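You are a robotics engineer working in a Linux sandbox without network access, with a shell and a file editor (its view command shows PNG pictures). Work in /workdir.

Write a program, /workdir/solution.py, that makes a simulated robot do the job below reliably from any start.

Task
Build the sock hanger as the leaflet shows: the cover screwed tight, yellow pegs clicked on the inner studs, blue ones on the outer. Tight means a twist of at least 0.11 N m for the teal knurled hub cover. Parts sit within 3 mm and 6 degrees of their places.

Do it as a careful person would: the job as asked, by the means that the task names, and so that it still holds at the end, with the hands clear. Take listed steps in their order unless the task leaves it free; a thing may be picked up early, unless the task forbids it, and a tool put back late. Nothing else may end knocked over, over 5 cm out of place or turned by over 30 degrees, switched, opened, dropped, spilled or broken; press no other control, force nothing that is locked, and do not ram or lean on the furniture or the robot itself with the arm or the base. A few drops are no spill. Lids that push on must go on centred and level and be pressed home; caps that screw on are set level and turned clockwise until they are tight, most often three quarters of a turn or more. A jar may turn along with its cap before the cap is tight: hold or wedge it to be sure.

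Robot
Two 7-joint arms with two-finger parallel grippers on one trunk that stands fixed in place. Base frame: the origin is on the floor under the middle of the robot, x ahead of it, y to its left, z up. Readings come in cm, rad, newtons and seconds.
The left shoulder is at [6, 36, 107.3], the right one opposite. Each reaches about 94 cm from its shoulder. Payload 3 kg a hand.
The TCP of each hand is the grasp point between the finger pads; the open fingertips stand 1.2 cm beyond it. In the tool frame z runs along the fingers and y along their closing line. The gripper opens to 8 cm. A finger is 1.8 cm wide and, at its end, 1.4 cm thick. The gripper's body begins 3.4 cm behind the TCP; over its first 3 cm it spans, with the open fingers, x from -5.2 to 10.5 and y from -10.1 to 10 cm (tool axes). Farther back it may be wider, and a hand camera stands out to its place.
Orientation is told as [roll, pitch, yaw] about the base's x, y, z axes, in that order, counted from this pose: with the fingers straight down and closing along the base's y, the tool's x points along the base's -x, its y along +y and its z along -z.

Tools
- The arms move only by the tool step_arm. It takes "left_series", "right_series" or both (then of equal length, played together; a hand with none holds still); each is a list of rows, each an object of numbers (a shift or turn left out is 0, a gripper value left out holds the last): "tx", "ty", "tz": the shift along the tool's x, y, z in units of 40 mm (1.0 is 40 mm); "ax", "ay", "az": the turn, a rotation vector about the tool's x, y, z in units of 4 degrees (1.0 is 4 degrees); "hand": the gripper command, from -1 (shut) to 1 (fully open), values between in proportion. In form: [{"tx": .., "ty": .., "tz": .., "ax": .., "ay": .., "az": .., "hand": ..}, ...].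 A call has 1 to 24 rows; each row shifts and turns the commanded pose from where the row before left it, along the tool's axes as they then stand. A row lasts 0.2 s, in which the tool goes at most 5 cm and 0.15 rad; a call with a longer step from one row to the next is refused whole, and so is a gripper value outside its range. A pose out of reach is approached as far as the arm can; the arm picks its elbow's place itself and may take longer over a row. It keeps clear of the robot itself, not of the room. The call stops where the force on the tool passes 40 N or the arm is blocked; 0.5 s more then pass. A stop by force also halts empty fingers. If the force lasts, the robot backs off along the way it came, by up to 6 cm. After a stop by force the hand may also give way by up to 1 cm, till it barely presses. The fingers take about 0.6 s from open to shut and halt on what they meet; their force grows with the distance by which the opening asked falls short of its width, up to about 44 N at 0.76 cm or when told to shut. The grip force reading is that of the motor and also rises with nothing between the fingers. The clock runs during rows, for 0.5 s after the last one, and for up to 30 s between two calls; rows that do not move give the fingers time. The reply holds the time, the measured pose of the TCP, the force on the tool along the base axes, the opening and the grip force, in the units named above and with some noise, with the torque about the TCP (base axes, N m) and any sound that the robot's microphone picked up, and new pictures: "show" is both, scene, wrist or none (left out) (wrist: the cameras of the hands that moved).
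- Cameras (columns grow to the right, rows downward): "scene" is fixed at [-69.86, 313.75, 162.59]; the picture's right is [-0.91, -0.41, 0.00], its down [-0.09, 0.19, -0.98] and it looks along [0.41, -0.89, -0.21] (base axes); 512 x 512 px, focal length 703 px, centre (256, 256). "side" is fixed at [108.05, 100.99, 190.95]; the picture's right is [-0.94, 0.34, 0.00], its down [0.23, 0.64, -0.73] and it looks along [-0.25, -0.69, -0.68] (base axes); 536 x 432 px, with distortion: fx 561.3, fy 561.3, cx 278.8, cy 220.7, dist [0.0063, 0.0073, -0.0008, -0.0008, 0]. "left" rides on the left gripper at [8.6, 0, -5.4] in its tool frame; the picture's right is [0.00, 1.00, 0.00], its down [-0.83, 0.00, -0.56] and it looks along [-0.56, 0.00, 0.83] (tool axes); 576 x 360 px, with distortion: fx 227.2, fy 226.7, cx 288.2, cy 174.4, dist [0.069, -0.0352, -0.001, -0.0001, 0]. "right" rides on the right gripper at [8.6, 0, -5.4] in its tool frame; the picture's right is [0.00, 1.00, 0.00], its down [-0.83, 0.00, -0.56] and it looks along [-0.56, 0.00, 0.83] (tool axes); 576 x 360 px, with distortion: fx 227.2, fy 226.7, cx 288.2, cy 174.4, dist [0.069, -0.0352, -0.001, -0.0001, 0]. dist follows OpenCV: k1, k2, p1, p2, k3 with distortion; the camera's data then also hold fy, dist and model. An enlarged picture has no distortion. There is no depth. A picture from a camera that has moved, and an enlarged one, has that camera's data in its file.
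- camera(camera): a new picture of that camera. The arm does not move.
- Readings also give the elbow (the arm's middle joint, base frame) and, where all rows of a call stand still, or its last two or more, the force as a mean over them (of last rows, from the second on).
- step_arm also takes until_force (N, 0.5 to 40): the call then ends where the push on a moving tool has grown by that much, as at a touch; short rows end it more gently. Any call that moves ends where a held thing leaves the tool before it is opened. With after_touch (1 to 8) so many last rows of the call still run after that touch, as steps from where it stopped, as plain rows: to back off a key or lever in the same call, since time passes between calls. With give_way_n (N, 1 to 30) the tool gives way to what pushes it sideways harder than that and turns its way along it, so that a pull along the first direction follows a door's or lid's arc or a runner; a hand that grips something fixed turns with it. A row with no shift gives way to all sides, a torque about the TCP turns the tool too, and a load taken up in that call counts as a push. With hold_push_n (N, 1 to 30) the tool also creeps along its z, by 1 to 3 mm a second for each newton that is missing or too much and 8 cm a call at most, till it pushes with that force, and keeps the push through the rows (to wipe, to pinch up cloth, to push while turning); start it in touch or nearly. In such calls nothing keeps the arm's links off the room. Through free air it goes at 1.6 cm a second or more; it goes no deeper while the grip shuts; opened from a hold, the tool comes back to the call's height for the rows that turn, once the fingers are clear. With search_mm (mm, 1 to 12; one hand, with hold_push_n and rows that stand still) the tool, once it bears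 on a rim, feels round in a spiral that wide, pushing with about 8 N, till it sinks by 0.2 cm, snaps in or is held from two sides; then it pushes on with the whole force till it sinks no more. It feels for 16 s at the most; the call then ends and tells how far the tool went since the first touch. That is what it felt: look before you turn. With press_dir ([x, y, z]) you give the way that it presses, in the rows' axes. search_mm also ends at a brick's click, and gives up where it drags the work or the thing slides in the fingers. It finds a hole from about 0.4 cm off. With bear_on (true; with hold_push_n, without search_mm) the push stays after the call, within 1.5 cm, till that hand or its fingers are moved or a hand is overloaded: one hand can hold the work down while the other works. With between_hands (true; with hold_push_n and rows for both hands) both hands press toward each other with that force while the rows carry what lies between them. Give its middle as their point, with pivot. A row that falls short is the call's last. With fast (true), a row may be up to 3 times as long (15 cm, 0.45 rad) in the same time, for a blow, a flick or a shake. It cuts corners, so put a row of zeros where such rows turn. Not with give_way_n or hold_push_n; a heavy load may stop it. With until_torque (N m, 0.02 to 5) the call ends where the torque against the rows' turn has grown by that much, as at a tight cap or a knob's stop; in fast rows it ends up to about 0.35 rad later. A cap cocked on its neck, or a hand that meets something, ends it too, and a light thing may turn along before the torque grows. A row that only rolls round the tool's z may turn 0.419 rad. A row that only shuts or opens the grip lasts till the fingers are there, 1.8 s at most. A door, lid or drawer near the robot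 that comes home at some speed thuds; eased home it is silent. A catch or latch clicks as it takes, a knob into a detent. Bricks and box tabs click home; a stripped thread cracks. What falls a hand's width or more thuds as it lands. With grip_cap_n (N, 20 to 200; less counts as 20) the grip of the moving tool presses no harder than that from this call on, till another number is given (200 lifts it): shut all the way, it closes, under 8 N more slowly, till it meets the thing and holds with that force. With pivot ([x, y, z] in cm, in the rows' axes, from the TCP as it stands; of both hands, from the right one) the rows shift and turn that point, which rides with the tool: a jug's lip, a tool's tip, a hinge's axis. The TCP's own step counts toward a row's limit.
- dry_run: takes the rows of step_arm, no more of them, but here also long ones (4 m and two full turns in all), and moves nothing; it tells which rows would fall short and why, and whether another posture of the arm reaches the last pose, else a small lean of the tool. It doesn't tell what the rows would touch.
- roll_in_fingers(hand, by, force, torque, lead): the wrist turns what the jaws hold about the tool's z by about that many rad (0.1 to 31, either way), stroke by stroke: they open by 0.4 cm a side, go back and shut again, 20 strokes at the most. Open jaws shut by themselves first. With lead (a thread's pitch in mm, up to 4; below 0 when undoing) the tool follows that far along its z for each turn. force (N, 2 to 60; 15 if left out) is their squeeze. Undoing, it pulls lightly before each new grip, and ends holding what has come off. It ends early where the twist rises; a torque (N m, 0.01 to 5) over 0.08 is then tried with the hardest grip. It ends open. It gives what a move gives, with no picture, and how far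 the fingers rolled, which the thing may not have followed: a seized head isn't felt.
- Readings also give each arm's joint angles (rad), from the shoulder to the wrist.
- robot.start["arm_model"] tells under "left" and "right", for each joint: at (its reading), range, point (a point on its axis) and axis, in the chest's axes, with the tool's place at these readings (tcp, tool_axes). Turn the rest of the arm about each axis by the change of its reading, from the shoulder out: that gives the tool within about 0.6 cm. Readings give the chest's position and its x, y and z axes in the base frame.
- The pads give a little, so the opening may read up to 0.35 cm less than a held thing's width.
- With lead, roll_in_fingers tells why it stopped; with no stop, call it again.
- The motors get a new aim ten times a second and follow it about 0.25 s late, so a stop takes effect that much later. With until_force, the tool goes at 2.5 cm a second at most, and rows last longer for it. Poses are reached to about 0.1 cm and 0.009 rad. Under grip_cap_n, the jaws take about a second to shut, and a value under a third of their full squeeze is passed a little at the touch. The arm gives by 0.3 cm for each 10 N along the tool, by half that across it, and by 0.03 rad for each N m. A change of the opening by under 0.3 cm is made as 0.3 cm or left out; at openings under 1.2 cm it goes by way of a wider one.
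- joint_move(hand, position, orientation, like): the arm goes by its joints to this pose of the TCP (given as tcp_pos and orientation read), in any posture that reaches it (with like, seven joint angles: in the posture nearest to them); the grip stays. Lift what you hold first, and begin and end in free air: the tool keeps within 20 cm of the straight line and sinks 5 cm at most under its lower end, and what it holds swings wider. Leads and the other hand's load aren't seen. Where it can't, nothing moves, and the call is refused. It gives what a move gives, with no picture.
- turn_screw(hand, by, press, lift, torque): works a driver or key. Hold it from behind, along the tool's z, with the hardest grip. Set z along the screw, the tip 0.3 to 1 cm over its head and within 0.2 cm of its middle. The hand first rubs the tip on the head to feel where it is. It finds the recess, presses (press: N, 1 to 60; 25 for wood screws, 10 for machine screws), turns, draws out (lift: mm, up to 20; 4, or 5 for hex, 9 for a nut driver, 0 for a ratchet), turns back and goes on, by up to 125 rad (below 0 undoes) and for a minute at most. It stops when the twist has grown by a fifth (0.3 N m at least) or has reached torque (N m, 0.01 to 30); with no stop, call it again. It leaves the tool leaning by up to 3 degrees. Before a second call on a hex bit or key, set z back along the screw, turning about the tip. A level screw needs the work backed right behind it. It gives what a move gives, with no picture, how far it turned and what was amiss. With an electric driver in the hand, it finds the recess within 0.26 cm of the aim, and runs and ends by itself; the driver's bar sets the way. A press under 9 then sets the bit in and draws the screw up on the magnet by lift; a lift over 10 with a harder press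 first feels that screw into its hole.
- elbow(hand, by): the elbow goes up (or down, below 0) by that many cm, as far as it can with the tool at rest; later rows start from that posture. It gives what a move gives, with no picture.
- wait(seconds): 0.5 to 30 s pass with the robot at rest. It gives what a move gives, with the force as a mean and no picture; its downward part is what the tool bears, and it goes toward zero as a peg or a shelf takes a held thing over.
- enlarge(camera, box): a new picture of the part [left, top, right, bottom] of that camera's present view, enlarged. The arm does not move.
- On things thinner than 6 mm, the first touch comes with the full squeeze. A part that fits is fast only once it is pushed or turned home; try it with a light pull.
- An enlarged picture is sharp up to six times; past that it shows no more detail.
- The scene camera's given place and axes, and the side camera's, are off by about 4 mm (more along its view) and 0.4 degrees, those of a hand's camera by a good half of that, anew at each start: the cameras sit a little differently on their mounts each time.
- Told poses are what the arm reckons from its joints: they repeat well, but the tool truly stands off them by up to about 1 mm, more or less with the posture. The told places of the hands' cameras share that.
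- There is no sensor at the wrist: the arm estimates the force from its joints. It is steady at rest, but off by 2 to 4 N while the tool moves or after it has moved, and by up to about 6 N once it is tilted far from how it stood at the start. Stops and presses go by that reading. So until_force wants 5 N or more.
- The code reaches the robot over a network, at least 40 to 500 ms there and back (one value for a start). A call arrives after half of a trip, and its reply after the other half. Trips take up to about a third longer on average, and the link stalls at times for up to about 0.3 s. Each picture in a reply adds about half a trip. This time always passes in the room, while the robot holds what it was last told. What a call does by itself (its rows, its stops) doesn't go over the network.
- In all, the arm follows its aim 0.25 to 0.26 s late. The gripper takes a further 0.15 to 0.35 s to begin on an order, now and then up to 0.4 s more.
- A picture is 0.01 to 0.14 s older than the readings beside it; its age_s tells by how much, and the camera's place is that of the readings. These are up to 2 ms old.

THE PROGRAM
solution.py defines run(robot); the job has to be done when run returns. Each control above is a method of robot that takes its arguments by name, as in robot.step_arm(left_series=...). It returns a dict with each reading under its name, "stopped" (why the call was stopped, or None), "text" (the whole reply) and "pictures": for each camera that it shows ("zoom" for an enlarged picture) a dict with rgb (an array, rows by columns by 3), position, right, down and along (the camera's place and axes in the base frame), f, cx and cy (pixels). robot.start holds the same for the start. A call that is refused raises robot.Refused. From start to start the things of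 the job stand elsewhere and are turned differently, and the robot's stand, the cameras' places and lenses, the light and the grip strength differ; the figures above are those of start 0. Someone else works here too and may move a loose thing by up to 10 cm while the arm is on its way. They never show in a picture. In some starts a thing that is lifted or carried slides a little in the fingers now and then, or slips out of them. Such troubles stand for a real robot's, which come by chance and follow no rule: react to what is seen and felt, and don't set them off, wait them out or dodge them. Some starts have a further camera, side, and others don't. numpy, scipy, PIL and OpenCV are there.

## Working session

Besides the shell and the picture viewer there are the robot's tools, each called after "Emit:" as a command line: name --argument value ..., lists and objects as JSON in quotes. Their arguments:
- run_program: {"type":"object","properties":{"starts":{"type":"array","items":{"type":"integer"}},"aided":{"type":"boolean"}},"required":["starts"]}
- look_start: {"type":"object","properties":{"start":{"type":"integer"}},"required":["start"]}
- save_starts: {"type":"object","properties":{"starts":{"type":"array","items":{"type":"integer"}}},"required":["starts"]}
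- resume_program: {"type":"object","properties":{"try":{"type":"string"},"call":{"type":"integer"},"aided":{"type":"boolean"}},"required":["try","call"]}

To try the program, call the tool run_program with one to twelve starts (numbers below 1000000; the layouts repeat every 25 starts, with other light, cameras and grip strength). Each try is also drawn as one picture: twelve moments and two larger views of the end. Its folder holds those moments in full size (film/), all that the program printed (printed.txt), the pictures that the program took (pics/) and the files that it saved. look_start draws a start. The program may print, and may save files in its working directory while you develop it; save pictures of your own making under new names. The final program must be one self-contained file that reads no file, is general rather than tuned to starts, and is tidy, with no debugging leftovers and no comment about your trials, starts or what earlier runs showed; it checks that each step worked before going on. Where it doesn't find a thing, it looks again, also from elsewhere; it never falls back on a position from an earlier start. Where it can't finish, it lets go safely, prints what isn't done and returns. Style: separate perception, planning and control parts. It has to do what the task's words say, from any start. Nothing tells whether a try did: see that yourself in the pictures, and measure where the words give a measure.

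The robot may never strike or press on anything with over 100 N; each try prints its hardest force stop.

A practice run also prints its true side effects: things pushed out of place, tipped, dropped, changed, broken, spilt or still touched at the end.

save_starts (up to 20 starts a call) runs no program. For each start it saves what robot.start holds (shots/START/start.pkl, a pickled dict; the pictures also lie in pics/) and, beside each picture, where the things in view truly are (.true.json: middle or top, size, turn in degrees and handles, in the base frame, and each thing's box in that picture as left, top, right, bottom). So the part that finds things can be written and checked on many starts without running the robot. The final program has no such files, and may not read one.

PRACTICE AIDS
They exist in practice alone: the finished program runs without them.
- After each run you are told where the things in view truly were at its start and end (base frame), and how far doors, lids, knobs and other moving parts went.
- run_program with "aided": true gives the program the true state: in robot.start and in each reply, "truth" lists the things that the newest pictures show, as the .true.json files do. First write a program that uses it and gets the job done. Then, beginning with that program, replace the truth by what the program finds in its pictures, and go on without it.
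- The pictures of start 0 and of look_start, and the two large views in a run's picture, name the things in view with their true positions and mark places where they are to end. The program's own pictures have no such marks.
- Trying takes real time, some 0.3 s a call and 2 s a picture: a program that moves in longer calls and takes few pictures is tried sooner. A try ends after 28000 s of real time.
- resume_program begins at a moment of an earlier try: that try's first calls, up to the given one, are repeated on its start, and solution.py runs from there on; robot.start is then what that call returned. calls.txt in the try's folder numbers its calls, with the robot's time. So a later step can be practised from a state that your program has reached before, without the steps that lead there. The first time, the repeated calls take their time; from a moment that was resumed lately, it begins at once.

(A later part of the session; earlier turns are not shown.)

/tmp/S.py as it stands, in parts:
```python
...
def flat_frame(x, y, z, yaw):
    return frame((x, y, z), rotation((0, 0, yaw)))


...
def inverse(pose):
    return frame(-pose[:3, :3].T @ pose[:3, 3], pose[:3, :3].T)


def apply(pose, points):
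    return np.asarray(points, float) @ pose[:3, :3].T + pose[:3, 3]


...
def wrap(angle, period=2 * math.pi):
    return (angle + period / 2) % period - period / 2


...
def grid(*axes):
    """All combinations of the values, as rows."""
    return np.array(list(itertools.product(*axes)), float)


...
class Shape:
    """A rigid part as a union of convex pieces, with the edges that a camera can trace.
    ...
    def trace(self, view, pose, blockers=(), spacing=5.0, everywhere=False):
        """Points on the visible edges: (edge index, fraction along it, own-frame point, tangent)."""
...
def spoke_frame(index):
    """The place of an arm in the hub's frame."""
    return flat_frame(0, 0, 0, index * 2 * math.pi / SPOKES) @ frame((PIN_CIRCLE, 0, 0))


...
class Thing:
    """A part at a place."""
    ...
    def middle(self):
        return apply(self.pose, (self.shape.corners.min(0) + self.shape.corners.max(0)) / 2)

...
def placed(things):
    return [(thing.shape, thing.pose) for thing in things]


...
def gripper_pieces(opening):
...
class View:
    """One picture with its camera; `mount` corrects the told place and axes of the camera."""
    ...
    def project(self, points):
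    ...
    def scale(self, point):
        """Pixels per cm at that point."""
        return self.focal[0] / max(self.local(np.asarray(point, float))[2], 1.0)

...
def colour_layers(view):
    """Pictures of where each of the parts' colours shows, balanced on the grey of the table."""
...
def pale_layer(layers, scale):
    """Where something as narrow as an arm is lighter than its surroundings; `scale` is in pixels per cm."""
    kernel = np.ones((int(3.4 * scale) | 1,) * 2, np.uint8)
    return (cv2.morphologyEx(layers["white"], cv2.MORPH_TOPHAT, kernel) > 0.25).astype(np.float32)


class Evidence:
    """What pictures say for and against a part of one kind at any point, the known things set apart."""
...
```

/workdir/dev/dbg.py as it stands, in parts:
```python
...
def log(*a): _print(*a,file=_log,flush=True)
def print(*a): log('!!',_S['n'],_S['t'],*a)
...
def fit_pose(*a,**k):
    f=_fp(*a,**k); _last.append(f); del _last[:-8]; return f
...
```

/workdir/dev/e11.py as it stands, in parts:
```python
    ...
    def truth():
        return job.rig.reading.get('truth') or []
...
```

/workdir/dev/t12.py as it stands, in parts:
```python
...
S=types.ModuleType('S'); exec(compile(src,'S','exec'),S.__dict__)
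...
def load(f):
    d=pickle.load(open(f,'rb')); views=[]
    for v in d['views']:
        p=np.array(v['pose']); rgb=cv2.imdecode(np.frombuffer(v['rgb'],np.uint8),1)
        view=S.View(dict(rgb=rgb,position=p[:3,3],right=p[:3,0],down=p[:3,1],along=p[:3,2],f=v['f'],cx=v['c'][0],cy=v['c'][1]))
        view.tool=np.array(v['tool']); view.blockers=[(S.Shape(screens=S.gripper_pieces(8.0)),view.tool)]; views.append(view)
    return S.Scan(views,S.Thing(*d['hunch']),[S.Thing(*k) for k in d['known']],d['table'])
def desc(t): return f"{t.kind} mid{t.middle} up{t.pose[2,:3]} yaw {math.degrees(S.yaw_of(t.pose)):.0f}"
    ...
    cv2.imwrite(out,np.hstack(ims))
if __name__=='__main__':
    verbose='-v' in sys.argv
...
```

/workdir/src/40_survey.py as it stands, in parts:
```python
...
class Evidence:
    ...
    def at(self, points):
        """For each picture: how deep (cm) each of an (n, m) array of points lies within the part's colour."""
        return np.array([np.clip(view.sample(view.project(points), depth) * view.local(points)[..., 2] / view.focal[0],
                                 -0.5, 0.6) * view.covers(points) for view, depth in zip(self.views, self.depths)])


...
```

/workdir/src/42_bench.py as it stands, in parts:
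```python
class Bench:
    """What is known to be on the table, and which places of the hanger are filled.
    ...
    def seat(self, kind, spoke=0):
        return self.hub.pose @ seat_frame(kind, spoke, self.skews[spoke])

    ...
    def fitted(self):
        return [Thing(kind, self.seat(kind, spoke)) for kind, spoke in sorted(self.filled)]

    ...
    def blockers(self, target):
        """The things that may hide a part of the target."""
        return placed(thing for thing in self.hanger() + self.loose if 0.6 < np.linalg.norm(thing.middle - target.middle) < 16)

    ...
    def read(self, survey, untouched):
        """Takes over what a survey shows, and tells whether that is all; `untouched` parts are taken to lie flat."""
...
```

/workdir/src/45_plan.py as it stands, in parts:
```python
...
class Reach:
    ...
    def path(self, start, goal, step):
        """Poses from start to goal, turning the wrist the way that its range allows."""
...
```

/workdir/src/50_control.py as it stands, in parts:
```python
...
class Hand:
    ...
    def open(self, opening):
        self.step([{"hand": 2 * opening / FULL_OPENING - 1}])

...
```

```bash
cd /workdir && python3 - <<'E'
import json
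seen=set()
for l in open('/workdir/runs/026_start420/truth.jsonl'):
    d=json.loads(l)
    if 410<d['n']<445:
        for t in d['truth']:
            if 'blue' in t['name'] and abs(t['centre'][1]-7)<10: print(d['n'],t)
E
python3 dev/t12.py -v runs/026_start420/scan0432.pkl runs/026_start420/scan0441.pkl
```

```text
  spine [65.71  4.71 77.67] [ 0.94 -0.17 -0.31]
     0.25 436 blue mid[67.29  4.87 76.21] up[-0.91  0.09 -0.4 ] yaw 152
     0.22 799 blue mid[65.89  4.81 78.18] up[-0.74  0.53 -0.41] yaw 101
     0.23 785 blue mid[65.77  4.43 76.87] up[-0.62  0.67 -0.4 ] yaw 88
     0.18 540 blue mid[67.15  4.43 76.04] up[-0.19  0.86 -0.48] yaw 84
     0.21 729 blue mid[66.27  4.6  76.98] up[ 0.72  0.57 -0.4 ] yaw 65
     0.24 661 blue mid[65.8   4.78 76.68] up[ 0.88  0.3  -0.37] yaw 32
     0.18 527 blue mid[67.58  4.95 76.48] up[-0.95  0.02  0.31] yaw -179
     0.23 552 blue mid[67.42  4.94 76.5 ] up[-0.92  0.16  0.36] yaw -152
     0.2 893 blue mid[65.78  4.67 77.88] up[-0.51  0.83  0.23] yaw -112
     0.2 616 blue mid[67.47  4.95 76.42] up[0.08 0.88 0.47] yaw -89
     0.23 758 blue mid[66.65  4.84 77.81] up[0.56 0.7  0.45] yaw -74
     0.21 476 blue mid[67.64  4.97 76.19] up[0.89 0.21 0.41] yaw -36
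     0.23 304 blue mid[67.47  4.71 75.66] up[-0.84  0.07 -0.54] yaw 154
     0.25 661 blue mid[65.94  4.84 76.69] up[ 0.91  0.24 -0.35] yaw 27
     0.26 666 blue mid[65.94  4.82 76.68] up[ 0.91  0.24 -0.35] yaw 27
     0.23 304 blue mid[67.47  4.71 75.66] up[-0.84  0.07 -0.54] yaw 154
026_start420 scan0432.pkl 0.26 666 blue mid[65.94  4.82 76.68] up[ 0.91  0.24 -0.35] yaw 27 18.3s
  spine [64.46  7.08 77.97] [-0.   -0.99 -0.16]
     0.2 642 blue mid[64.21  5.15 78.14] up[-0.97  0.19 -0.18] yaw 42
     0.25 679 blue mid[64.39  6.87 78.24] up[-0.92  0.23 -0.31] yaw 47
     0.23 772 blue mid[64.72  7.09 77.35] up[-0.24  0.97 -0.  ] yaw 1
     0.23 757 blue mid[64.66  7.11 77.35] up[-0.28  0.96 -0.05] yaw 4
     0.2 721 blue mid[64.63  7.02 77.46] up[ 0.49  0.83 -0.26] yaw -13
     0.18 627 blue mid[64.37  7.77 77.53] up[ 0.87  0.46 -0.18] yaw -18
     0.21 700 blue mid[64.11  7.69 78.91] up[-0.99 -0.05  0.09] yaw 67
     0.24 618 blue mid[64.75  7.28 78.12] up[-0.85  0.46  0.25] yaw 148
     0.21 692 blue mid[64.69  7.1  77.65] up[-0.48  0.8   0.36] yaw 168
     0.21 719 blue mid[64.87  7.68 77.38] up[-0.07  0.94  0.34] yaw 172
     0.25 716 blue mid[64.77  7.21 77.7 ] up[0.51 0.77 0.39] yaw -166
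     0.25 584 blue mid[64.73  6.04 77.02] up[0.81 0.46 0.36] yaw -151
     0.25 591 blue mid[64.91  7.52 77.62] up[0.8  0.39 0.45] yaw -146
     0.23 698 blue mid[64.57  6.56 77.12] up[0.45 0.85 0.26] yaw -165
     0.25 591 blue mid[64.91  7.52 77.62] up[0.8  0.39 0.45] yaw -146
     0.23 698 blue mid[64.57  6.56 77.12] up[0.45 0.85 0.26] yaw -165
026_start420 scan0441.pkl 0.25 584 blue mid[64.73  6.04 77.02] up[0.81 0.46 0.36] yaw -151 17.3s
```

```bash
cd /workdir && cat > /tmp/d.py <<'E'
import sys; sys.path.insert(0,'/workdir/dev')
from t12 import *
sc=load(sys.argv[1])
print(sc.table,[desc(k) for k in sc.known if k.kind in('hub','cover')])
spot=np.append(sc.hunch.middle[:2],sc.table)
layers=[S.colour_layers(v) for v in sc.views]
for v,l in zip(sc.views,layers): l['pale']=S.pale_layer(l,v.scale(spot))
ev=S.Evidence(sc.views,layers,'blue',sc.known,spot)
ims=[np.hstack([v.rgb[...,::-1] for v in sc.views]),np.hstack([np.dstack([np.uint8(np.clip(128+d*6,0,255))]*3) for d in ev.depths])]
cv2.imwrite('/tmp/m.png',np.vstack(ims))
c=spot+S.grid(np.arange(-8,8,0.3),np.arange(-8,8,0.3),np.arange(0.6,9,0.3))
e=ev.at(c[:,None]+np.zeros((1,3))).mean((0,2)); print(c[np.argsort(-e)[:10]]-(0,0,sc.table),np.sort(-e)[:10])
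E
python3 /tmp/d.py runs/026_start420/scan0432.pkl
```

```text
74.0706177025826 ['hub mid[66.9   7.04 75.46] up[0. 0. 1.] yaw -113', 'cover mid[66.9   7.04 76.5 ] up[0. 0. 1.] yaw -113']Traceback (most recent call last):
  File "/tmp/d.py", line 12, in <module>
    e=ev.at(c[:,None]+np.zeros((1,3))).mean((0,2)); print(c[np.argsort(-e)[:10]]-(0,0,sc.table),np.sort(-e)[:10])
      ~~~~~^^^^^^^^^^^^^^^^^^^^^^^^^^^
  File "S", line 682, in at
  File "S", line 437, in sample
cv2.error: OpenCV(4.12.0) /io/opencv/modules/imgproc/src/imgwarp.cpp:1713: error: (-215:Assertion failed) dst.cols < SHRT_MAX && dst.rows < SHRT_MAX && src.cols < SHRT_MAX && src.rows < SHRT_MAX in function 'remap'
```

View /tmp/m.png

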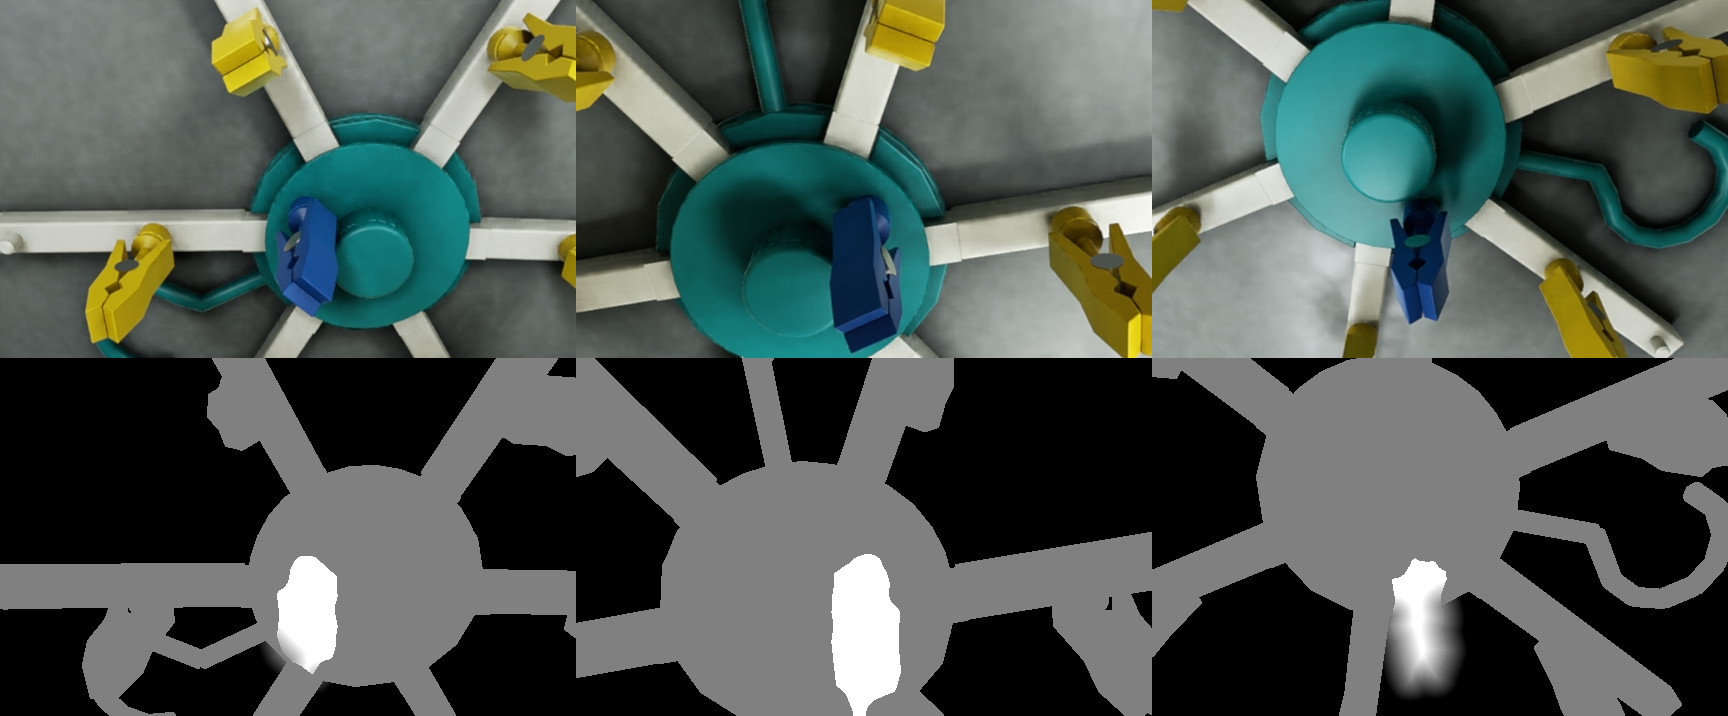

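```bash
cd /workdir && for s in 413 415 419 421 422; do echo "== $s"; grep -E "HANGER|TRUTH|> straighten|> inspect|> tighten|> carry_hanger" runs/026_start$s/log.txt | awk '/> tighten/{t=1} /> inspect/{f=1} {if(/TRUTH/){last=$0} else if(/HANGER/){print substr($0,1,95); print "     ",substr(last,1,120)} else if(f && !/inspect/) print substr($0,1,30)}' | head -70; done | cut -c1-140 | head -190
```

```text
== 413
  HANGER 332 hub [ 67.18   2.1   73.97 -36.57] skews [0.4 2.2 2.5 2.5 2.9 1.6] s [0.65 0.9  0.7
        TRUTH 332 hub [71.6, 1.5, 75.3] -96.0 arms 0:+0.0 61:+1.0 121:+1.0 182:+2.0 242:+2.0 301:+1.0
  HANGER 346 hub [ 67.36   2.08  73.97 -53.22] skews [0.5 2.1 2.4 3.8 3.4 2.1] s [0.72 0.87 0.8
        TRUTH 346 hub [71.4, 0.3, 75.3] -113.0 arms 0:+0.0 62:+2.0 122:+2.0 184:+4.0 243:+3.0 302:+2.0
  HANGER 746 hub [67.26  1.9  73.99 47.73] skews [0.8 2.1 0.3 2.5 3.4 2.6] s [0.61 0.91 0.89 0.
        TRUTH 746 hub [68.1, 6.4, 75.3] -12.0 arms 0:+0.0 61:+1.0 120:+0.0 183:+3.0 243:+3.0 302:+2.0
> straighten 746 t=None 
  HANGER 763 hub [67.1   1.88 73.99 48.34] skews [-0.5 -1.1 -0.7  1.8  3.1  1.8] s [0.67 0.92 0
        TRUTH 763 hub [67.9, 6.3, 75.3] -12.0 arms 0:+0.0 59:-1.0 119:-1.0 183:+3.0 244:+4.0 302:+2.0
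> straighten 763 t=None 
  HANGER 781 hub [66.92  2.11 73.99 48.29] skews [-1.5 -1.3 -0.   2.5  0.3  1.4] s [0.7  0.93 0
        TRUTH 781 hub [67.7, 6.5, 75.3] -12.0 arms 58:-2.0 120:+0.0 184:+4.0 241:+1.0 301:+1.0 359:-1.0
> carry_hanger 781 t=None 
  HANGER 792 hub [67.1   2.01 74.   92.93] skews [-1.6 -1.7  0.6  3.6  0.9  1.2] s [0.68 0.91 0
        TRUTH 792 hub [64.5, 5.8, 75.3] 33.0 arms 58:-2.0 121:+1.0 184:+4.0 240:+0.0 301:+1.0 358:-2.0
> straighten 792 t=None 
  HANGER 808 hub [66.99  1.94 74.   93.06] skews [-0.6 -2.3  0.5  3.4  1.1  1. ] s [0.62 0.85 0
        TRUTH 808 hub [64.3, 5.7, 75.3] 33.0 arms 58:-2.0 121:+1.0 184:+4.0 241:+1.0 301:+1.0 359:-1.0
> straighten 808 t=None 
  HANGER 826 hub [66.74  2.03 74.   93.15] skews [-1.8 -2.6  1.2  1.2  1.3  0.2] s [0.66 0.87 0
        TRUTH 826 hub [64.1, 5.8, 75.3] 33.0 arms 57:-3.0 121:+1.0 182:+2.0 241:+1.0 300:+0.0 358:-2.0
> straighten 826 t=None 
  HANGER 842 hub [66.51  1.88 74.   93.3 ] skews [-0.5 -3.2  1.   2.1  1.7 -0. ] s [0.62 0.89 0
        TRUTH 842 hub [63.9, 5.7, 75.3] 33.0 arms 57:-3.0 121:+1.0 183:+3.0 242:+2.0 300:+0.0 359:-1.0
> straighten 842 t=None 
  HANGER 861 hub [66.38  1.99 74.   93.27] skews [-1.2 -3.   1.8  1.2  1.7 -0.7] s [0.64 0.91 0
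        TRUTH 861 hub [63.7, 5.8, 75.3] 33.0 arms 57:-3.0 122:+2.0 181:+1.0 242:+2.0 299:-1.0 359:-1.0
> carry_hanger 861 t=None 
  HANGER 876 hub [67.15  1.97 74.   28.12] skews [-1.  -2.7  2.3  1.8  1.8 -0.8] s [0.6  0.91 0
        TRUTH 876 hub [69.4, 5.8, 75.3] -32.0 arms 57:-3.0 123:+3.0 182:+2.0 242:+2.0 299:-1.0 358:-2.0
> straighten 876 t=None 
  HANGER 893 hub [66.91  1.89 74.   27.91] skews [-0.9 -0.3  1.9  2.   2.9  0.2] s [0.62 0.91 0
        TRUTH 893 hub [69.2, 5.7, 75.3] -33.0 arms 0:+0.0 60:+0.0 123:+3.0 183:+3.0 244:+4.0 301:+1.0
> straighten 893 t=None 
  HANGER 911 hub [66.73  1.96 74.   27.83] skews [-1.3 -1.   1.8  2.6  1.1  0.5] s [0.52 0.93 0
        TRUTH 911 hub [69.0, 5.8, 75.3] -32.0 arms 58:-2.0 122:+2.0 182:+2.0 241:+1.0 300:+0.0 358:-2.0
> carry_hanger 911 t=None 
  HANGER 926 hub [ 67.11   2.09  74.   -27.32] skews [-1.5 -1.   2.3  2.9  1.7  0.9] s [0.64 0.
        TRUTH 926 hub [71.5, 2.2, 75.3] -87.0 arms 58:-2.0 122:+2.0 183:+3.0 241:+1.0 300:+0.0 358:-2.0
> straighten 926 t=None 
  HANGER 942 hub [ 66.92   1.99  74.   -27.5 ] skews [-0.4 -0.8 -0.9  2.5  2.1  2. ] s [0.59 0.
        TRUTH 942 hub [71.3, 2.1, 75.3] -88.0 arms 0:+0.0 59:-1.0 119:-1.0 183:+3.0 243:+3.0 302:+2.0
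> straighten 942 t=None 
  HANGER 960 hub [ 66.77   2.03  74.   -27.34] skews [-0.7 -1.5 -1.6  2.3  2.3  0.1] s [0.63 0.
        TRUTH 960 hub [71.2, 2.2, 75.3] -87.0 arms 57:-3.0 118:-2.0 182:+2.0 242:+2.0 300:+0.0 359:-1.0
> straighten 960 t=None 
  HANGER 976 hub [ 66.62   1.93  74.   -27.27] skews [-0.2 -1.6 -0.2  1.7  2.3  0.6] s [0.62 0.
        TRUTH 976 hub [71.1, 2.1, 75.3] -87.0 arms 58:-2.0 119:-1.0 181:+1.0 242:+2.0 301:+1.0 359:-1.0
> carry_hanger 976 t=None 
  HANGER 992 hub [67.18  2.08 74.   27.77] skews [-0.  -1.8 -0.2  1.8  2.3  0.7] s [0.66 0.89 0
        TRUTH 992 hub [69.5, 5.9, 75.3] -32.0 arms 57:-3.0 119:-1.0 181:+1.0 242:+2.0 300:+0.0 359:-1.0
== 415
  HANGER 366 hub [ 69.9    7.54  74.09 -95.28] skews [2.2 3.1 3.7 4.2 4.  3.4] s [0.4  0.89 0.8
        TRUTH 366 hub [71.9, 3.4, 75.3] -155.0 arms 2:+2.0 63:+3.0 123:+3.0 184:+4.0 244:+4.0 303:+3.0
  HANGER 380 hub [ 69.88   7.54  74.09 -95.84] skews [2.7 3.4 3.8 3.4 3.3 2.9] s [0.48 0.87 0.8
        TRUTH 380 hub [71.8, 3.4, 75.3] -155.0 arms 2:+2.0 63:+3.0 123:+3.0 182:+2.0 243:+3.0 302:+2.0
  HANGER 394 hub [  69.91    7.5    74.09 -110.69] skews [2.8 3.5 3.8 3.6 3.6 3.2] s [0.5  0.85
        TRUTH 394 hub [70.8, 3.0, 75.3] -170.0 arms 2:+2.0 63:+3.0 123:+3.0 183:+3.0 243:+3.0 303:+3.0
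  HANGER 814 hub [ 69.02   7.02  74.05 130.65] skews [1.6 2.7 1.9 2.7 3.  2.8] s [0.71 0.82 0.9
        TRUTH 814 hub [64.7, 8.6, 75.3] 71.0 arms 2:+2.0 63:+3.0 122:+2.0 183:+3.0 243:+3.0 303:+3.0
> straighten 814 t=None 
  HANGER 830 hub [ 68.94   6.98  74.05 130.48] skews [1.7 2.5 2.5 2.4 3.2 0.3] s [0.67 0.87 0.7
        TRUTH 830 hub [64.7, 8.5, 75.3] 71.0 arms 2:+2.0 63:+3.0 123:+3.0 182:+2.0 243:+3.0 300:+0.0
> straighten 830 t=None 
  HANGER 848 hub [ 68.77   7.05  74.05 130.45] skews [1.  2.5 0.4 2.6 3.  0.6] s [0.7  0.79 0.8
        TRUTH 848 hub [64.5, 8.6, 75.3] 71.0 arms 1:+1.0 63:+3.0 121:+1.0 182:+2.0 243:+3.0 300:+0.0
> carry_hanger 848 t=None 
  HANGER 863 hub [  68.91    7.14   74.07 -155.48] skews [3.3 4.4 2.4 4.5 4.9 2.3] s [0.52 0.75
        TRUTH 863 hub [66.4, 3.4, 75.3] 146.0 arms 2:+2.0 63:+3.0 121:+1.0 183:+3.0 243:+3.0 300:+0.0
> straighten 863 t=None 
  HANGER 879 hub [  68.74    6.97   74.07 -155.14] skews [ 2.7  3.8  2.6  3.8 -1.4  1.5] s [0.4
        TRUTH 879 hub [66.2, 3.2, 75.3] 146.0 arms 1:+1.0 63:+3.0 122:+2.0 183:+3.0 237:-3.0 300:+0.0
> straighten 879 t=None 
  HANGER 897 hub [  68.53    7.07   74.07 -153.3 ] skews [-0.  -3.3 -1.   0.9 -4.6 -1.3] s [0.4
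        TRUTH 897 hub [66.0, 3.3, 75.3] 146.0 arms 2:+2.0 60:+0.0 122:+2.0 183:+3.0 236:-4.0 300:+0.0
> straighten 897 t=None 
  HANGER 913 hub [  68.37    7.02   74.07 -153.15] skews [ 0.6 -2.3  0.6  1.  -0.8 -1.3] s [0.4
        TRUTH 913 hub [65.8, 3.2, 75.3] 146.0 arms 2:+2.0 60:+0.0 122:+2.0 183:+3.0 240:+0.0 300:+0.0
> straighten 913 t=None 
  HANGER 931 hub [  68.14    7.08   74.07 -155.49] skews [4.3 3.  3.9 4.5 1.5 2.3] s [0.49 0.78
        TRUTH 931 hub [65.6, 3.3, 75.3] 146.0 arms 3:+3.0 62:+2.0 122:+2.0 183:+3.0 239:-1.0 300:+0.0
> straighten 931 t=None 
  HANGER 947 hub [  68.04    6.99   74.07 -155.63] skews [ 4.4  3.2  4.4  4.4 -0.3  2.2] s [0.4
        TRUTH 947 hub [65.5, 3.2, 75.3] 146.0 arms 3:+3.0 62:+2.0 123:+3.0 183:+3.0 238:-2.0 300:+0.0
> straighten 947 t=None 
  HANGER 966 hub [  67.89    7.08   74.07 -155.83] skews [ 4.9  0.1  4.7  4.7 -0.3  2.3] s [0.5
        TRUTH 966 hub [65.4, 3.3, 75.3] 146.0 arms 3:+3.0 58:-2.0 123:+3.0 183:+3.0 237:-3.0 300:+0.0
> carry_hanger 966 t=None 
  HANGER 981 hub [ 68.81   7.09  74.07 150.5 ] skews [ 3.  -1.5  2.9  2.8 -2.2  0.4] s [0.55 0.
        TRUTH 981 hub [64.3, 7.1, 75.3] 91.0 arms 3:+3.0 58:-2.0 123:+3.0 183:+3.0 237:-3.0 300:+0.0
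> straighten 981 t=None 
  HANGER 999 hub [ 68.63   7.14  74.07 150.47] skews [ 3.  -1.5  1.3  2.7 -2.5  0.5] s [0.57 0.
        TRUTH 999 hub [64.1, 7.1, 75.3] 91.0 arms 3:+3.0 58:-2.0 121:+1.0 182:+2.0 237:-3.0 300:+0.0
> carry_hanger 999 t=None 
  HANGER 1014 hub [  68.92    7.13   74.07 -155.45] skews [ 4.3 -0.2  2.5  4.1 -0.1  1.8] s [0.
        TRUTH 1014 hub [66.4, 3.4, 75.3] 146.0 arms 3:+3.0 58:-2.0 121:+1.0 182:+2.0 237:-3.0 300:+0.0
> carry_hanger 1014 t=None 
  HANGER 1029 hub [ 68.92   7.04  74.07 150.15] skews [ 2.9 -1.7  1.1  2.7 -2.5  0.5] s [0.6  0
        TRUTH 1029 hub [64.4, 7.1, 75.3] 90.0 arms 3:+3.0 59:-1.0 122:+2.0 183:+3.0 237:-3.0 301:+1.0
> carry_hanger 1029 t=None 
  HANGER 1044 hub [  68.89    6.93   74.07 -155.91] skews [4.8 0.3 3.  4.5 0.  2.2] s [0.45 0.8
        TRUTH 1044 hub [66.3, 3.2, 75.3] 145.0 arms 4:+4.0 59:-1.0 122:+2.0 183:+3.0 237:-3.0 301:+1.0
> carry_hanger 1044 t=None 
  HANGER 1059 hub [ 68.96   7.12  74.07 150.48] skews [ 3.  -1.6  1.2  2.6 -2.4  0.4] s [0.56 0
        TRUTH 1059 hub [64.4, 7.1, 75.3] 91.0 arms 3:+3.0 58:-2.0 121:+1.0 182:+2.0 237:-3.0 300:+0.0
> carry_hanger 1059 t=None 
  HANGER 1074 hub [68.8   7.12 74.07 85.24] skews [ 3.4 -1.2  1.5  2.8 -2.1  0.9] s [0.47 0.83 
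        TRUTH 1074 hub [66.9, 11.3, 75.3] 25.0 arms 4:+4.0 59:-1.0 122:+2.0 183:+3.0 238:-2.0 301:+1.0
> straighten 1074 t=None 
  HANGER 1090 hub [68.6   7.08 74.07 85.65] skews [-1.2 -1.4  1.2  2.4 -2.5  0.4] s [0.5  0.7  
        TRUTH 1090 hub [66.7, 11.2, 75.3] 26.0 arms 59:-1.0 121:+1.0 182:+2.0 237:-3.0 300:+0.0 358:-2.0
== 419
  HANGER 201 hub [ 67.09   1.83  74.03 -36.31] skews [1.8 1.7 2.2 1.3 1.2 0.8] s [0.62 0.85 0.8
        TRUTH 201 hub [71.7, 1.4, 75.3] -96.0 arms 1:+1.0 61:+1.0 122:+2.0 181:+1.0 241:+1.0 301:+1.0
  HANGER 215 hub [ 67.26   2.02  74.03 -52.37] skews [1.8 1.5 2.3 1.8 1.7 1.1] s [0.64 0.85 0.8
        TRUTH 215 hub [71.6, 0.4, 75.3] -112.0 arms 1:+1.0 61:+1.0 122:+2.0 181:+1.0 241:+1.0 301:+1.0
  HANGER 701 hub [68.05  7.9  74.03 65.28] skews [1.9 0.4 1.8 1.3 1.2 1.3] s [0.58 0.92 0.9  0.
        TRUTH 701 hub [67.7, 12.6, 75.3] 5.0 arms 2:+2.0 61:+1.0 122:+2.0 182:+2.0 242:+2.0 301:+1.0
> straighten 701 t=None 
  HANGER 717 hub [67.9   7.81 74.03 65.46] skews [-0.3 -0.6  0.8  1.1  0.8  1.2] s [0.55 0.87 0
        TRUTH 717 hub [67.6, 12.4, 75.3] 5.0 arms 0:+0.0 60:+0.0 122:+2.0 182:+2.0 242:+2.0 302:+2.0
== 421
  HANGER 216 hub [ 68.51   7.89  73.96 -30.99] skews [ 1.3  2.3  2.4  1.5  1.2 -0.4] s [0.58 0.
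        TRUTH 216 hub [72.9, 7.9, 75.3] -91.0 arms 1:+1.0 63:+3.0 123:+3.0 181:+1.0 241:+1.0 299:-1.0
  HANGER 230 hub [ 68.48   7.98  73.96 -48.91] skews [4.  4.2 4.1 4.  3.1 4. ] s [0.64 0.83 0.8
        TRUTH 230 hub [72.6, 6.6, 75.3] -109.0 arms 4:+4.0 64:+4.0 124:+4.0 184:+4.0 243:+3.0 304:+4.0
  HANGER 655 hub [ 68.07   7.84  73.99 123.14] skews [2.8 3.2 2.  3.2 1.6 3.4] s [0.72 0.8  0.7
        TRUTH 655 hub [63.8, 10.0, 75.3] 63.0 arms 4:+4.0 64:+4.0 123:+3.0 184:+4.0 242:+2.0 304:+4.0
> straighten 655 t=None 
  HANGER 671 hub [ 67.87   7.71  73.99 123.28] skews [1.8 2.5 2.1 3.5 2.1 0.1] s [0.7  0.87 0.7
        TRUTH 671 hub [63.6, 9.8, 75.3] 63.0 arms 3:+3.0 64:+4.0 123:+3.0 184:+4.0 243:+3.0 301:+1.0
> straighten 671 t=None 
  HANGER 688 hub [ 67.66   7.62  73.99 123.52] skews [-0.9  2.2  2.3  3.5  1.9 -0.5] s [0.72 0.
        TRUTH 688 hub [63.4, 9.7, 75.3] 64.0 arms 62:+2.0 122:+2.0 184:+4.0 242:+2.0 299:-1.0 359:-1.0
> straighten 688 t=None 
  HANGER 706 hub [ 67.53   7.68  73.99 123.62] skews [-1.   2.5  0.9  3.3  1.5 -1.2] s [0.66 0.
        TRUTH 706 hub [63.3, 9.8, 75.3] 63.0 arms 0:+0.0 64:+4.0 122:+2.0 185:+5.0 242:+2.0 300:+0.0
> straighten 706 t=None 
  HANGER 725 hub [ 67.36   7.7   73.99 123.57] skews [-1.5  2.3  2.   1.1  1.6 -1.8] s [0.71 0.
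        TRUTH 725 hub [63.1, 9.8, 75.3] 64.0 arms 63:+3.0 122:+2.0 181:+1.0 241:+1.0 298:-2.0 358:-2.0
> straighten 725 t=None 
  HANGER 741 hub [ 67.2    7.61  73.99 123.77] skews [-2.4  2.1  1.9  1.5  1.5  0.5] s [0.73 0.
        TRUTH 741 hub [62.9, 9.7, 75.3] 64.0 arms 62:+2.0 122:+2.0 182:+2.0 242:+2.0 300:+0.0 357:-3.0
> straighten 741 t=None 
  HANGER 757 hub [ 67.06   7.51  73.99 123.86] skews [ 0.   1.8  2.1  2.   1.5 -0.1] s [0.68 0.
        TRUTH 757 hub [62.8, 9.6, 75.3] 64.0 arms 62:+2.0 122:+2.0 182:+2.0 242:+2.0 299:-1.0 359:-1.0
> straighten 757 t=None 
  HANGER 775 hub [ 66.84   7.58  73.99 123.74] skews [-0.8  2.2  1.4  2.8  1.7 -0.8] s [0.7  0.
        TRUTH 775 hub [62.6, 9.7, 75.3] 64.0 arms 62:+2.0 122:+2.0 183:+3.0 241:+1.0 299:-1.0 359:-1.0
> straighten 775 t=None 
  HANGER 793 hub [ 66.68   7.65  73.99 123.84] skews [-1.2  2.4  1.9  0.8  1.2 -1.6] s [0.72 0.
        TRUTH 793 hub [62.4, 9.7, 75.3] 64.0 arms 63:+3.0 122:+2.0 181:+1.0 241:+1.0 298:-2.0 358:-2.0
> straighten 793 t=None 
  HANGER 809 hub [ 66.47   7.5   73.99 123.65] skews [-1.9  2.2  2.5  2.   1.6 -0.3] s [0.74 0.
        TRUTH 809 hub [62.2, 9.6, 75.3] 64.0 arms 62:+2.0 123:+3.0 182:+2.0 242:+2.0 299:-1.0 357:-3.0
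> straighten 809 t=None 
  HANGER 825 hub [ 66.28   7.41  73.99 123.83] skews [-1.1  1.8  2.8  2.6  1.7 -1. ] s [0.71 0.
        TRUTH 825 hub [62.0, 9.5, 75.3] 64.0 arms 62:+2.0 123:+3.0 183:+3.0 242:+2.0 298:-2.0 359:-1.0
> straighten 825 t=None 
  HANGER 844 hub [ 66.11   7.41  73.99 123.78] skews [-1.6  2.   0.9  2.9  1.8 -1.7] s [0.73 0.
        TRUTH 844 hub [61.8, 9.5, 75.3] 64.0 arms 62:+2.0 121:+1.0 183:+3.0 242:+2.0 298:-2.0 358:-2.0
> straighten 844 t=None 
  HANGER 860 hub [ 65.95   7.26  73.99 123.85] skews [-2.5  1.4  1.1  3.4  2.1  0.1] s [0.72 0.
        TRUTH 860 hub [61.7, 9.4, 75.3] 64.0 arms 62:+2.0 121:+1.0 184:+4.0 242:+2.0 299:-1.0 357:-3.0
> straighten 860 t=None 
  HANGER 876 hub [ 65.71   7.18  73.99 124.1 ] skews [-1.   1.1  1.4  3.4  1.8 -1.1] s [0.73 0.
        TRUTH 876 hub [61.4, 9.3, 75.3] 64.0 arms 62:+2.0 122:+2.0 184:+4.0 242:+2.0 299:-1.0 358:-2.0
> straighten 876 t=None 
  HANGER 894 hub [ 65.49   7.25  73.99 124.09] skews [-1.8  1.5  2.4  1.2  1.7 -1.8] s [0.72 0.
        TRUTH 894 hub [61.2, 9.3, 75.3] 64.0 arms 62:+2.0 123:+3.0 182:+2.0 242:+2.0 298:-2.0 358:-2.0
> straighten 894 t=None 
  HANGER 910 hub [ 65.25   7.08  73.99 124.12] skews [-3.2  1.   2.8  2.5  2.  -0.4] s [0.71 0.
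        TRUTH 910 hub [61.0, 9.1, 75.3] 64.0 arms 61:+1.0 123:+3.0 183:+3.0 242:+2.0 299:-1.0 357:-3.0
> straighten 910 t=None 
  HANGER 926 hub [ 65.05   6.92  73.99 124.21] skews [-0.4  0.4  3.   3.   2.2 -1. ] s [0.77 0.
        TRUTH 926 hub [60.8, 9.0, 75.3] 64.0 arms 61:+1.0 124:+4.0 184:+4.0 243:+3.0 299:-1.0 358:-2.0
> straighten 926 t=None 
  HANGER 944 hub [ 64.92   7.    73.99 124.26] skews [-1.8  1.   3.6  0.6  2.  -1.7] s [0.74 0.
        TRUTH 944 hub [60.6, 9.1, 75.3] 64.0 arms 61:+1.0 124:+4.0 181:+1.0 242:+2.0 298:-2.0 358:-2.0
> straighten 944 t=None 
  HANGER 963 hub [ 64.77   7.05  73.99 124.2 ] skews [-1.7  1.1  0.9  1.   2.  -2.2] s [0.76 0.
        TRUTH 963 hub [60.5, 9.1, 75.3] 64.0 arms 62:+2.0 122:+2.0 182:+2.0 242:+2.0 298:-2.0 358:-2.0
== 422
  HANGER 201 hub [ 67.32   9.19  74.03 -34.54] skews [3.9 4.1 3.9 3.6 3.7 3.9] s [0.54 0.8  0.7
        TRUTH 201 hub [71.9, 8.8, 75.3] -94.0 arms 4:+4.0 64:+4.0 124:+4.0 183:+3.0 244:+4.0 304:+4.0
  HANGER 215 hub [ 67.34   9.17  74.03 -46.99] skews [3.8 4.  3.7 4.2 4.1 4. ] s [0.59 0.84 0.8
        TRUTH 215 hub [71.8, 7.8, 75.3] -106.0 arms 3:+3.0 63:+3.0 123:+3.0 184:+4.0 244:+4.0 304:+4.0
  HANGER 741 hub [ 67.02   9.    74.06 124.62] skews [1.  1.8 2.5 1.9 3.  3.1] s [0.73 0.91 0.7
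        TRUTH 741 hub [62.9, 10.9, 75.3] 65.0 arms 1:+1.0 62:+2.0 123:+3.0 182:+2.0 243:+3.0 303:+3.0
```

```bash
cd /workdir && ls runs/026_start415/pics | tail -5; ls runs/026_start415/pics | wc -l; ls runs/026_start415 | grep -v -E "^ov|pkl"; ls runs/026_start415 | grep hanger; f=$(ls runs/026_start415/pics/*zoom*.json | tail -1); cat $f; grep -E "^(86[0-4]|87[89]) " runs/026_start415/calls.txt; head -5 runs/026_start415/calls.txt; grep MOUNT runs/026_start415/log.txt; df -h /workdir | tail -1
```

```text
986_zoom.png
995_zoom.json
995_zoom.png
997_zoom.json
997_zoom.png
590
calls.txt
film
film.png
log.txt
pics
printed.txt
solution.py
truth.jsonl
ov0366_hanger.jpg
{"position": [67.53, -1.51, 85.96], "right": [-0.9974, 0.0717, 0.0028], "down": [0.061, 0.8258, 0.5607], "along": [0.0379, 0.5594, -0.828], "f": 531.4, "cx": 292.8, "cy": 184.5, "age_s": 0.019}860 1545.8 s step_arm
861 1549.2 s step_arm
862 1554.1 s step_arm
863 1554.2 s enlarge
864 1559.3 s step_arm
878 1584.2 s step_arm
879 1584.3 s enlarge
1 3.0 s step_arm
2 8.3 s step_arm
3 8.4 s camera
4 10.0 s step_arm
5 10.1 s camera
  MOUNT right [0.058, 0.014, -0.022, -0.093, -0.028, -0.006] bias [0. 0. 0.] hub [ 73.43   7.31  74.07 -64.58]
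  MOUNT left [-0.003, 0.137, 0.16, 0.043, -0.093, -0.104] bias [0.   0.   0.03] hub [ 73.57   7.24  74.07 -64.83]
/dev/vda        252G  5.6G   76G   7% /
```

```bash
cd /workdir && cat > dev/t17.py <<'E'
"""offline hanger reading: t17.py run_dir [calls...]"""
from off import *
import re,json,os
def cases(d):
    L=open(d+'/log.txt').read().split('\n'); mount=None; insp=False
    for i,l in enumerate(L):
        if l.startswith('  MOUNT right'): mount=np.array(eval(l[14:l.index(']')+1]))/[1,1,1,100,100,100]
        if l.startswith('> inspect'): insp=True
        m=re.match(r'  HANGER (\d+) hub \[(.*?)\] skews \[(.*?)\]',l)
        if m:
            n=int(m[1]); hub=np.array(m[2].split(),float); sk=np.array(m[3].split(),float)
            tr=[x for x in L[max(0,i-4):i] if x.startswith(f'  TRUTH {n} ')]
            t=re.match(r'  TRUTH \d+ hub \[(.*?)\] (\S+) arms (.*)',tr[0]) if tr else None
            yield n,mount,hub,sk,insp,(float(t[2])+60 if t else None),(t[3] if t else '')
def load(d,n,mount):
    f=f'{d}/pics/{n:03d}_zoom'; j=json.load(open(f+'.json'))
    p={k:(np.array(v) if isinstance(v,list) else v) for k,v in j.items()}; p['rgb']=cv2.imread(f+'.png')[...,::-1]
    v=S.View(p,mount); v.tool=v.told@S.inverse(S.CAMERA_IN_TOOL); v.blockers=[(S.Shape(screens=S.gripper_pieces(8.0)),v.tool)]
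    return v
def bench_for(hub,sk,insp):
    b=S.Bench(); b.table=hub[2]; b.hub=S.Thing('hub',S.flat_frame(*hub[:3],math.radians(hub[3]))); b.skews=list(np.radians(sk))
    b.filled={('cover',0)}|{(k,s) for k in (('arm','yellow','blue') if insp else ('arm',)) for s in range(6)}
    return b
def draw(v,items,out,sc=2.5,blockers=()):
    im=cv2.resize(v.rgb[...,::-1],None,fx=sc,fy=sc,interpolation=cv2.INTER_CUBIC)
    for sh,pose in items:
        for u in v.project(S.apply(pose,sh.trace(v,pose,blockers,spacing=3)[2])):
            cv2.circle(im,tuple(((u+0.5)*sc*8-4).round().astype(int)),8,(0,0,255),-1,cv2.LINE_AA,3)
    cv2.imwrite(out,im)
if __name__=='__main__':
    d=sys.argv[1]; want=set(map(int,sys.argv[2:]))
    for n,mount,hub,sk,insp,ty,arms in cases(d):
        if want and n not in want: continue
        v=load(d,n,mount); b=bench_for(hub,sk,insp)
        if want: draw(v,[(S.HUB_OUTLINE,b.hub.pose)],f'/tmp/h{n}.png',blockers=S.placed(b.fitted()))
        lat=[]
        for k in range(6):
            arm=S.Thing('arm',b.seat('arm',k)); f=S.fit_pose(S.ARM,arm.pose,[v],(0.3,0.3,0,0,0,0.05),blockers=b.blockers(arm))
            lat.append((S.inverse(b.hub.pose@S.spoke_frame(k))@f.pose)[1,3])
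        print(n,'hook',hub[3],'truth',ty,'err',ty and round(math.degrees(S.wrap(math.radians(hub[3]-ty))),1),'lat',np.array(lat),'->',round(math.degrees(np.mean(lat)/3.1),1))
E
PYTHONPATH=dev python3 dev/t17.py runs/026_start415; PYTHONPATH=dev python3 dev/t17.py runs/026_start415 863 897
```

```text
Traceback (most recent call last):
  File "/workdir/dev/t17.py", line 2, in <module>
    from off import *
  File "/workdir/dev/off.py", line 4, in <module>
    S=types.ModuleType('S'); exec(compile(src,'/tmp/S.py','exec'),S.__dict__); open('/tmp/S.py','w').write(src)
                             ~~~~^^^^^^^^^^^^^^^^^^^^^^^^^^^^^^^^^^^^^^^^^^^^
  File "/tmp/S.py", line 13, in <module>
    import numpy as np
    ^^^^^^^^^^
ModuleNotFoundError: No module named 'cv2'
Traceback (most recent call last):
  File "/workdir/dev/t17.py", line 2, in <module>
    from off import *
  File "/workdir/dev/off.py", line 4, in <module>
    S=types.ModuleType('S'); exec(compile(src,'/tmp/S.py','exec'),S.__dict__); open('/tmp/S.py','w').write(src)
                             ~~~~^^^^^^^^^^^^^^^^^^^^^^^^^^^^^^^^^^^^^^^^^^^^
  File "/tmp/S.py", line 13, in <module>
    import numpy as np
    ^^^^^^^^^^
ModuleNotFoundError: No module named 'cv2'
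```

View /tmp/h863.png

```text
The path /tmp/h863.png does not exist. Please provide a valid path.
```

```bash
cd /workdir && python3 dev/t17.py runs/026_start415; python3 dev/t17.py runs/026_start415 863 897
```

```text
Traceback (most recent call last):
  File "/workdir/dev/t17.py", line 34, in <module>
    v=load(d,n,mount); b=bench_for(hub,sk,insp)
  File "/workdir/dev/t17.py", line 16, in load
    f=f'{d}/pics/{n:03d}_zoom'; j=json.load(open(f+'.json'))
                                            ~~~~^^^^^^^^^^^
FileNotFoundError: [Errno 2] No such file or directory: 'runs/026_start415/pics/366_zoom.json'
Traceback (most recent call last):
  File "/workdir/dev/t17.py", line 34, in <module>
    v=load(d,n,mount); b=bench_for(hub,sk,insp)
  File "/workdir/dev/t17.py", line 16, in load
    f=f'{d}/pics/{n:03d}_zoom'; j=json.load(open(f+'.json'))
                                            ~~~~^^^^^^^^^^^
FileNotFoundError: [Errno 2] No such file or directory: 'runs/026_start415/pics/863_zoom.json'
```

View /tmp/h863.png

```text
The path /tmp/h863.png does not exist. Please provide a valid path.
```

```bash
cd /workdir && ls runs/026_start415/pics | grep png | sort -n | tr '\n' ' ' | cut -c1-3500; echo; grep -E "enlarge|camera" runs/026_start415/calls.txt | awk '{printf "%s ",$1}' | cut -c1-1500; wc -l runs/026_start415/calls.txt
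```

```text
000_left.png 000_right.png 000_scene.png 000_side.png 004_left.png 006_left.png 010_right.png 013_right.png 017_zoom.png 019_zoom.png 022_zoom.png 024_zoom.png 030_zoom.png 032_zoom.png 035_zoom.png 037_zoom.png 041_left.png 043_left.png 047_right.png 050_right.png 054_zoom.png 063_zoom.png 065_zoom.png 079_left.png 081_left.png 085_right.png 088_right.png 092_zoom.png 094_zoom.png 097_zoom.png 100_zoom.png 108_zoom.png 110_zoom.png 119_left.png 121_left.png 125_right.png 127_right.png 129_right.png 132_right.png 134_right.png 138_left.png 140_left.png 142_left.png 146_zoom.png 148_zoom.png 150_zoom.png 153_zoom.png 157_zoom.png 158_zoom.png 166_zoom.png 168_zoom.png 178_left.png 180_left.png 183_right.png 186_right.png 189_zoom.png 191_zoom.png 194_zoom.png 196_zoom.png 200_zoom.png 201_zoom.png 208_zoom.png 210_zoom.png 214_zoom.png 215_zoom.png 223_zoom.png 225_zoom.png 229_zoom.png 230_zoom.png 237_zoom.png 239_zoom.png 246_zoom.png 249_zoom.png 254_zoom.png 255_zoom.png 262_zoom.png 264_zoom.png 272_zoom.png 274_zoom.png 285_left.png 287_left.png 290_right.png 293_right.png 296_zoom.png 298_zoom.png 300_zoom.png 303_zoom.png 311_left.png 313_left.png 317_right.png 319_right.png 321_right.png 323_right.png 325_right.png 328_left.png 330_left.png 332_left.png 336_zoom.png 338_zoom.png 340_zoom.png 342_zoom.png 347_zoom.png 348_zoom.png 355_zoom.png 360_zoom.png 364_zoom.png 365_zoom.png 378_zoom.png 390_zoom.png 402_zoom.png 413_zoom.png 415_zoom.png 428_zoom.png 430_zoom.png 442_zoom.png 444_zoom.png 449_zoom.png 450_zoom.png 458_zoom.png 460_zoom.png 464_zoom.png 465_zoom.png 473_zoom.png 475_zoom.png 485_right.png 487_right.png 490_left.png 492_left.png 495_zoom.png 500_zoom.png 501_zoom.png 508_zoom.png 510_zoom.png 514_zoom.png 515_zoom.png 523_zoom.png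 527_zoom.png 535_zoom.png 539_zoom.png 543_zoom.png 544_zoom.png 553_zoom.png 555_zoom.png 560_zoom.png 561_zoom.png 567_zoom.png 569_zoom.png 574_zoom.png 575_zoom.png 584_zoom.png 586_zoom.png 591_zoom.png 592_zoom.png 599_zoom.png 601_zoom.png 605_zoom.png 606_zoom.png 615_zoom.png 617_zoom.png 627_right.png 629_right.png 632_left.png 634_left.png 637_zoom.png 641_right.png 643_right.png 646_left.png 648_left.png 650_left.png 652_left.png 654_left.png 658_right.png 660_right.png 662_right.png 665_zoom.png 667_zoom.png 669_zoom.png 671_zoom.png 678_zoom.png 680_zoom.png 688_zoom.png 690_zoom.png 698_right.png 700_right.png 704_left.png 706_left.png 708_left.png 710_left.png 712_left.png 715_right.png 718_right.png 720_right.png 722_right.png 724_right.png 726_right.png 729_left.png 731_left.png 733_left.png 736_zoom.png 738_zoom.png 740_zoom.png 742_zoom.png 750_zoom.png 752_zoom.png 759_zoom.png 761_zoom.png 765_zoom.png 766_zoom.png 772_zoom.png 775_right.png 777_right.png 780_left.png 782_left.png 784_left.png 786_left.png 788_left.png 792_right.png 794_right.png 796_right.png 798_right.png 800_right.png 802_right.png 805_left.png 807_left.png 809_left.png 812_zoom.png 816_zoom.png 817_zoom.png 826_zoom.png 830_zoom.png 838_zoom.png 842_zoom.png 846_zoom.png 847_zoom.png 854_zoom.png 856_zoom.png 860_zoom.png 861_zoom.png 873_zoom.png 875_zoom.png 878_zoom.png 883_zoom.png 892_zoom.png 896_zoom.png 901_zoom.png 910_zoom.png 914_zoom.png 922_zoom.png 926_zoom.png 928_zoom.png 933_zoom.png 942_zoom.png 946_zoom.png 951_zoom.png 961_zoom.png 963_zoom.png 968_zoom.png 977_zoom.png 981_zoom.png 986_zoom.png 995_zoom.png 997_zoom.png 1002_zoom.png 1012_zoom.png 1017_zoom.png 1022_

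3 5 8 10 13 15 17 19 23 25 27 29 32 34 37 39 42 49 51 62 64 67 69 72 74 76 78 85 87 95 97 100 102 104 106 108 111 113 115 118 120 122 124 128 129 136 138 147 149 152 154 157 159 161 163 167 168 174 176 180 181 188 190 194 195 201 203 210 212 217 218 225 227 234 236 246 248 251 253 256 258 260 262 270 272 275 277 279 281 283 286 288 290 293 295 297 299 304 305 311 316 320 321 333 344 355 366 368 380 382 394 396 400 401 409 411 415 416 424 426 435 437 440 442 445 449 450 457 459 463 464 472 476 483 487 491 492 501 503 507 508 514 516 521 522 531 533 537 538 545 547 551 552 561 563 572 574 577 579 582 586 588 591 593 595 597 599 602 604 606 609 611 613 615 622 624 631 633 641 643 647 649 651 653 655 658 660 662 664 666 668 671 673 675 678 680 682 684 691 693 700 702 706 707 713 716 718 721 723 725 727 729 732 734 736 738 740 742 745 747 749 752 756 757 766 770 777 781 785 786 793 795 799 800 812 814 816 821 830 834 839 848 852 859 863 865 870 879 883 888 897 899 904 913 917 922 931 933 938 947 952 957 966 970 977 981 985 990 999 1003 1010 1014 1018 1025 1029 1033 1040 1044 1048 1055 1059 1063 1070 1074 1076 1081 1090 1093 1095 1098 1100 
1101 runs/026_start415/calls.txt
```

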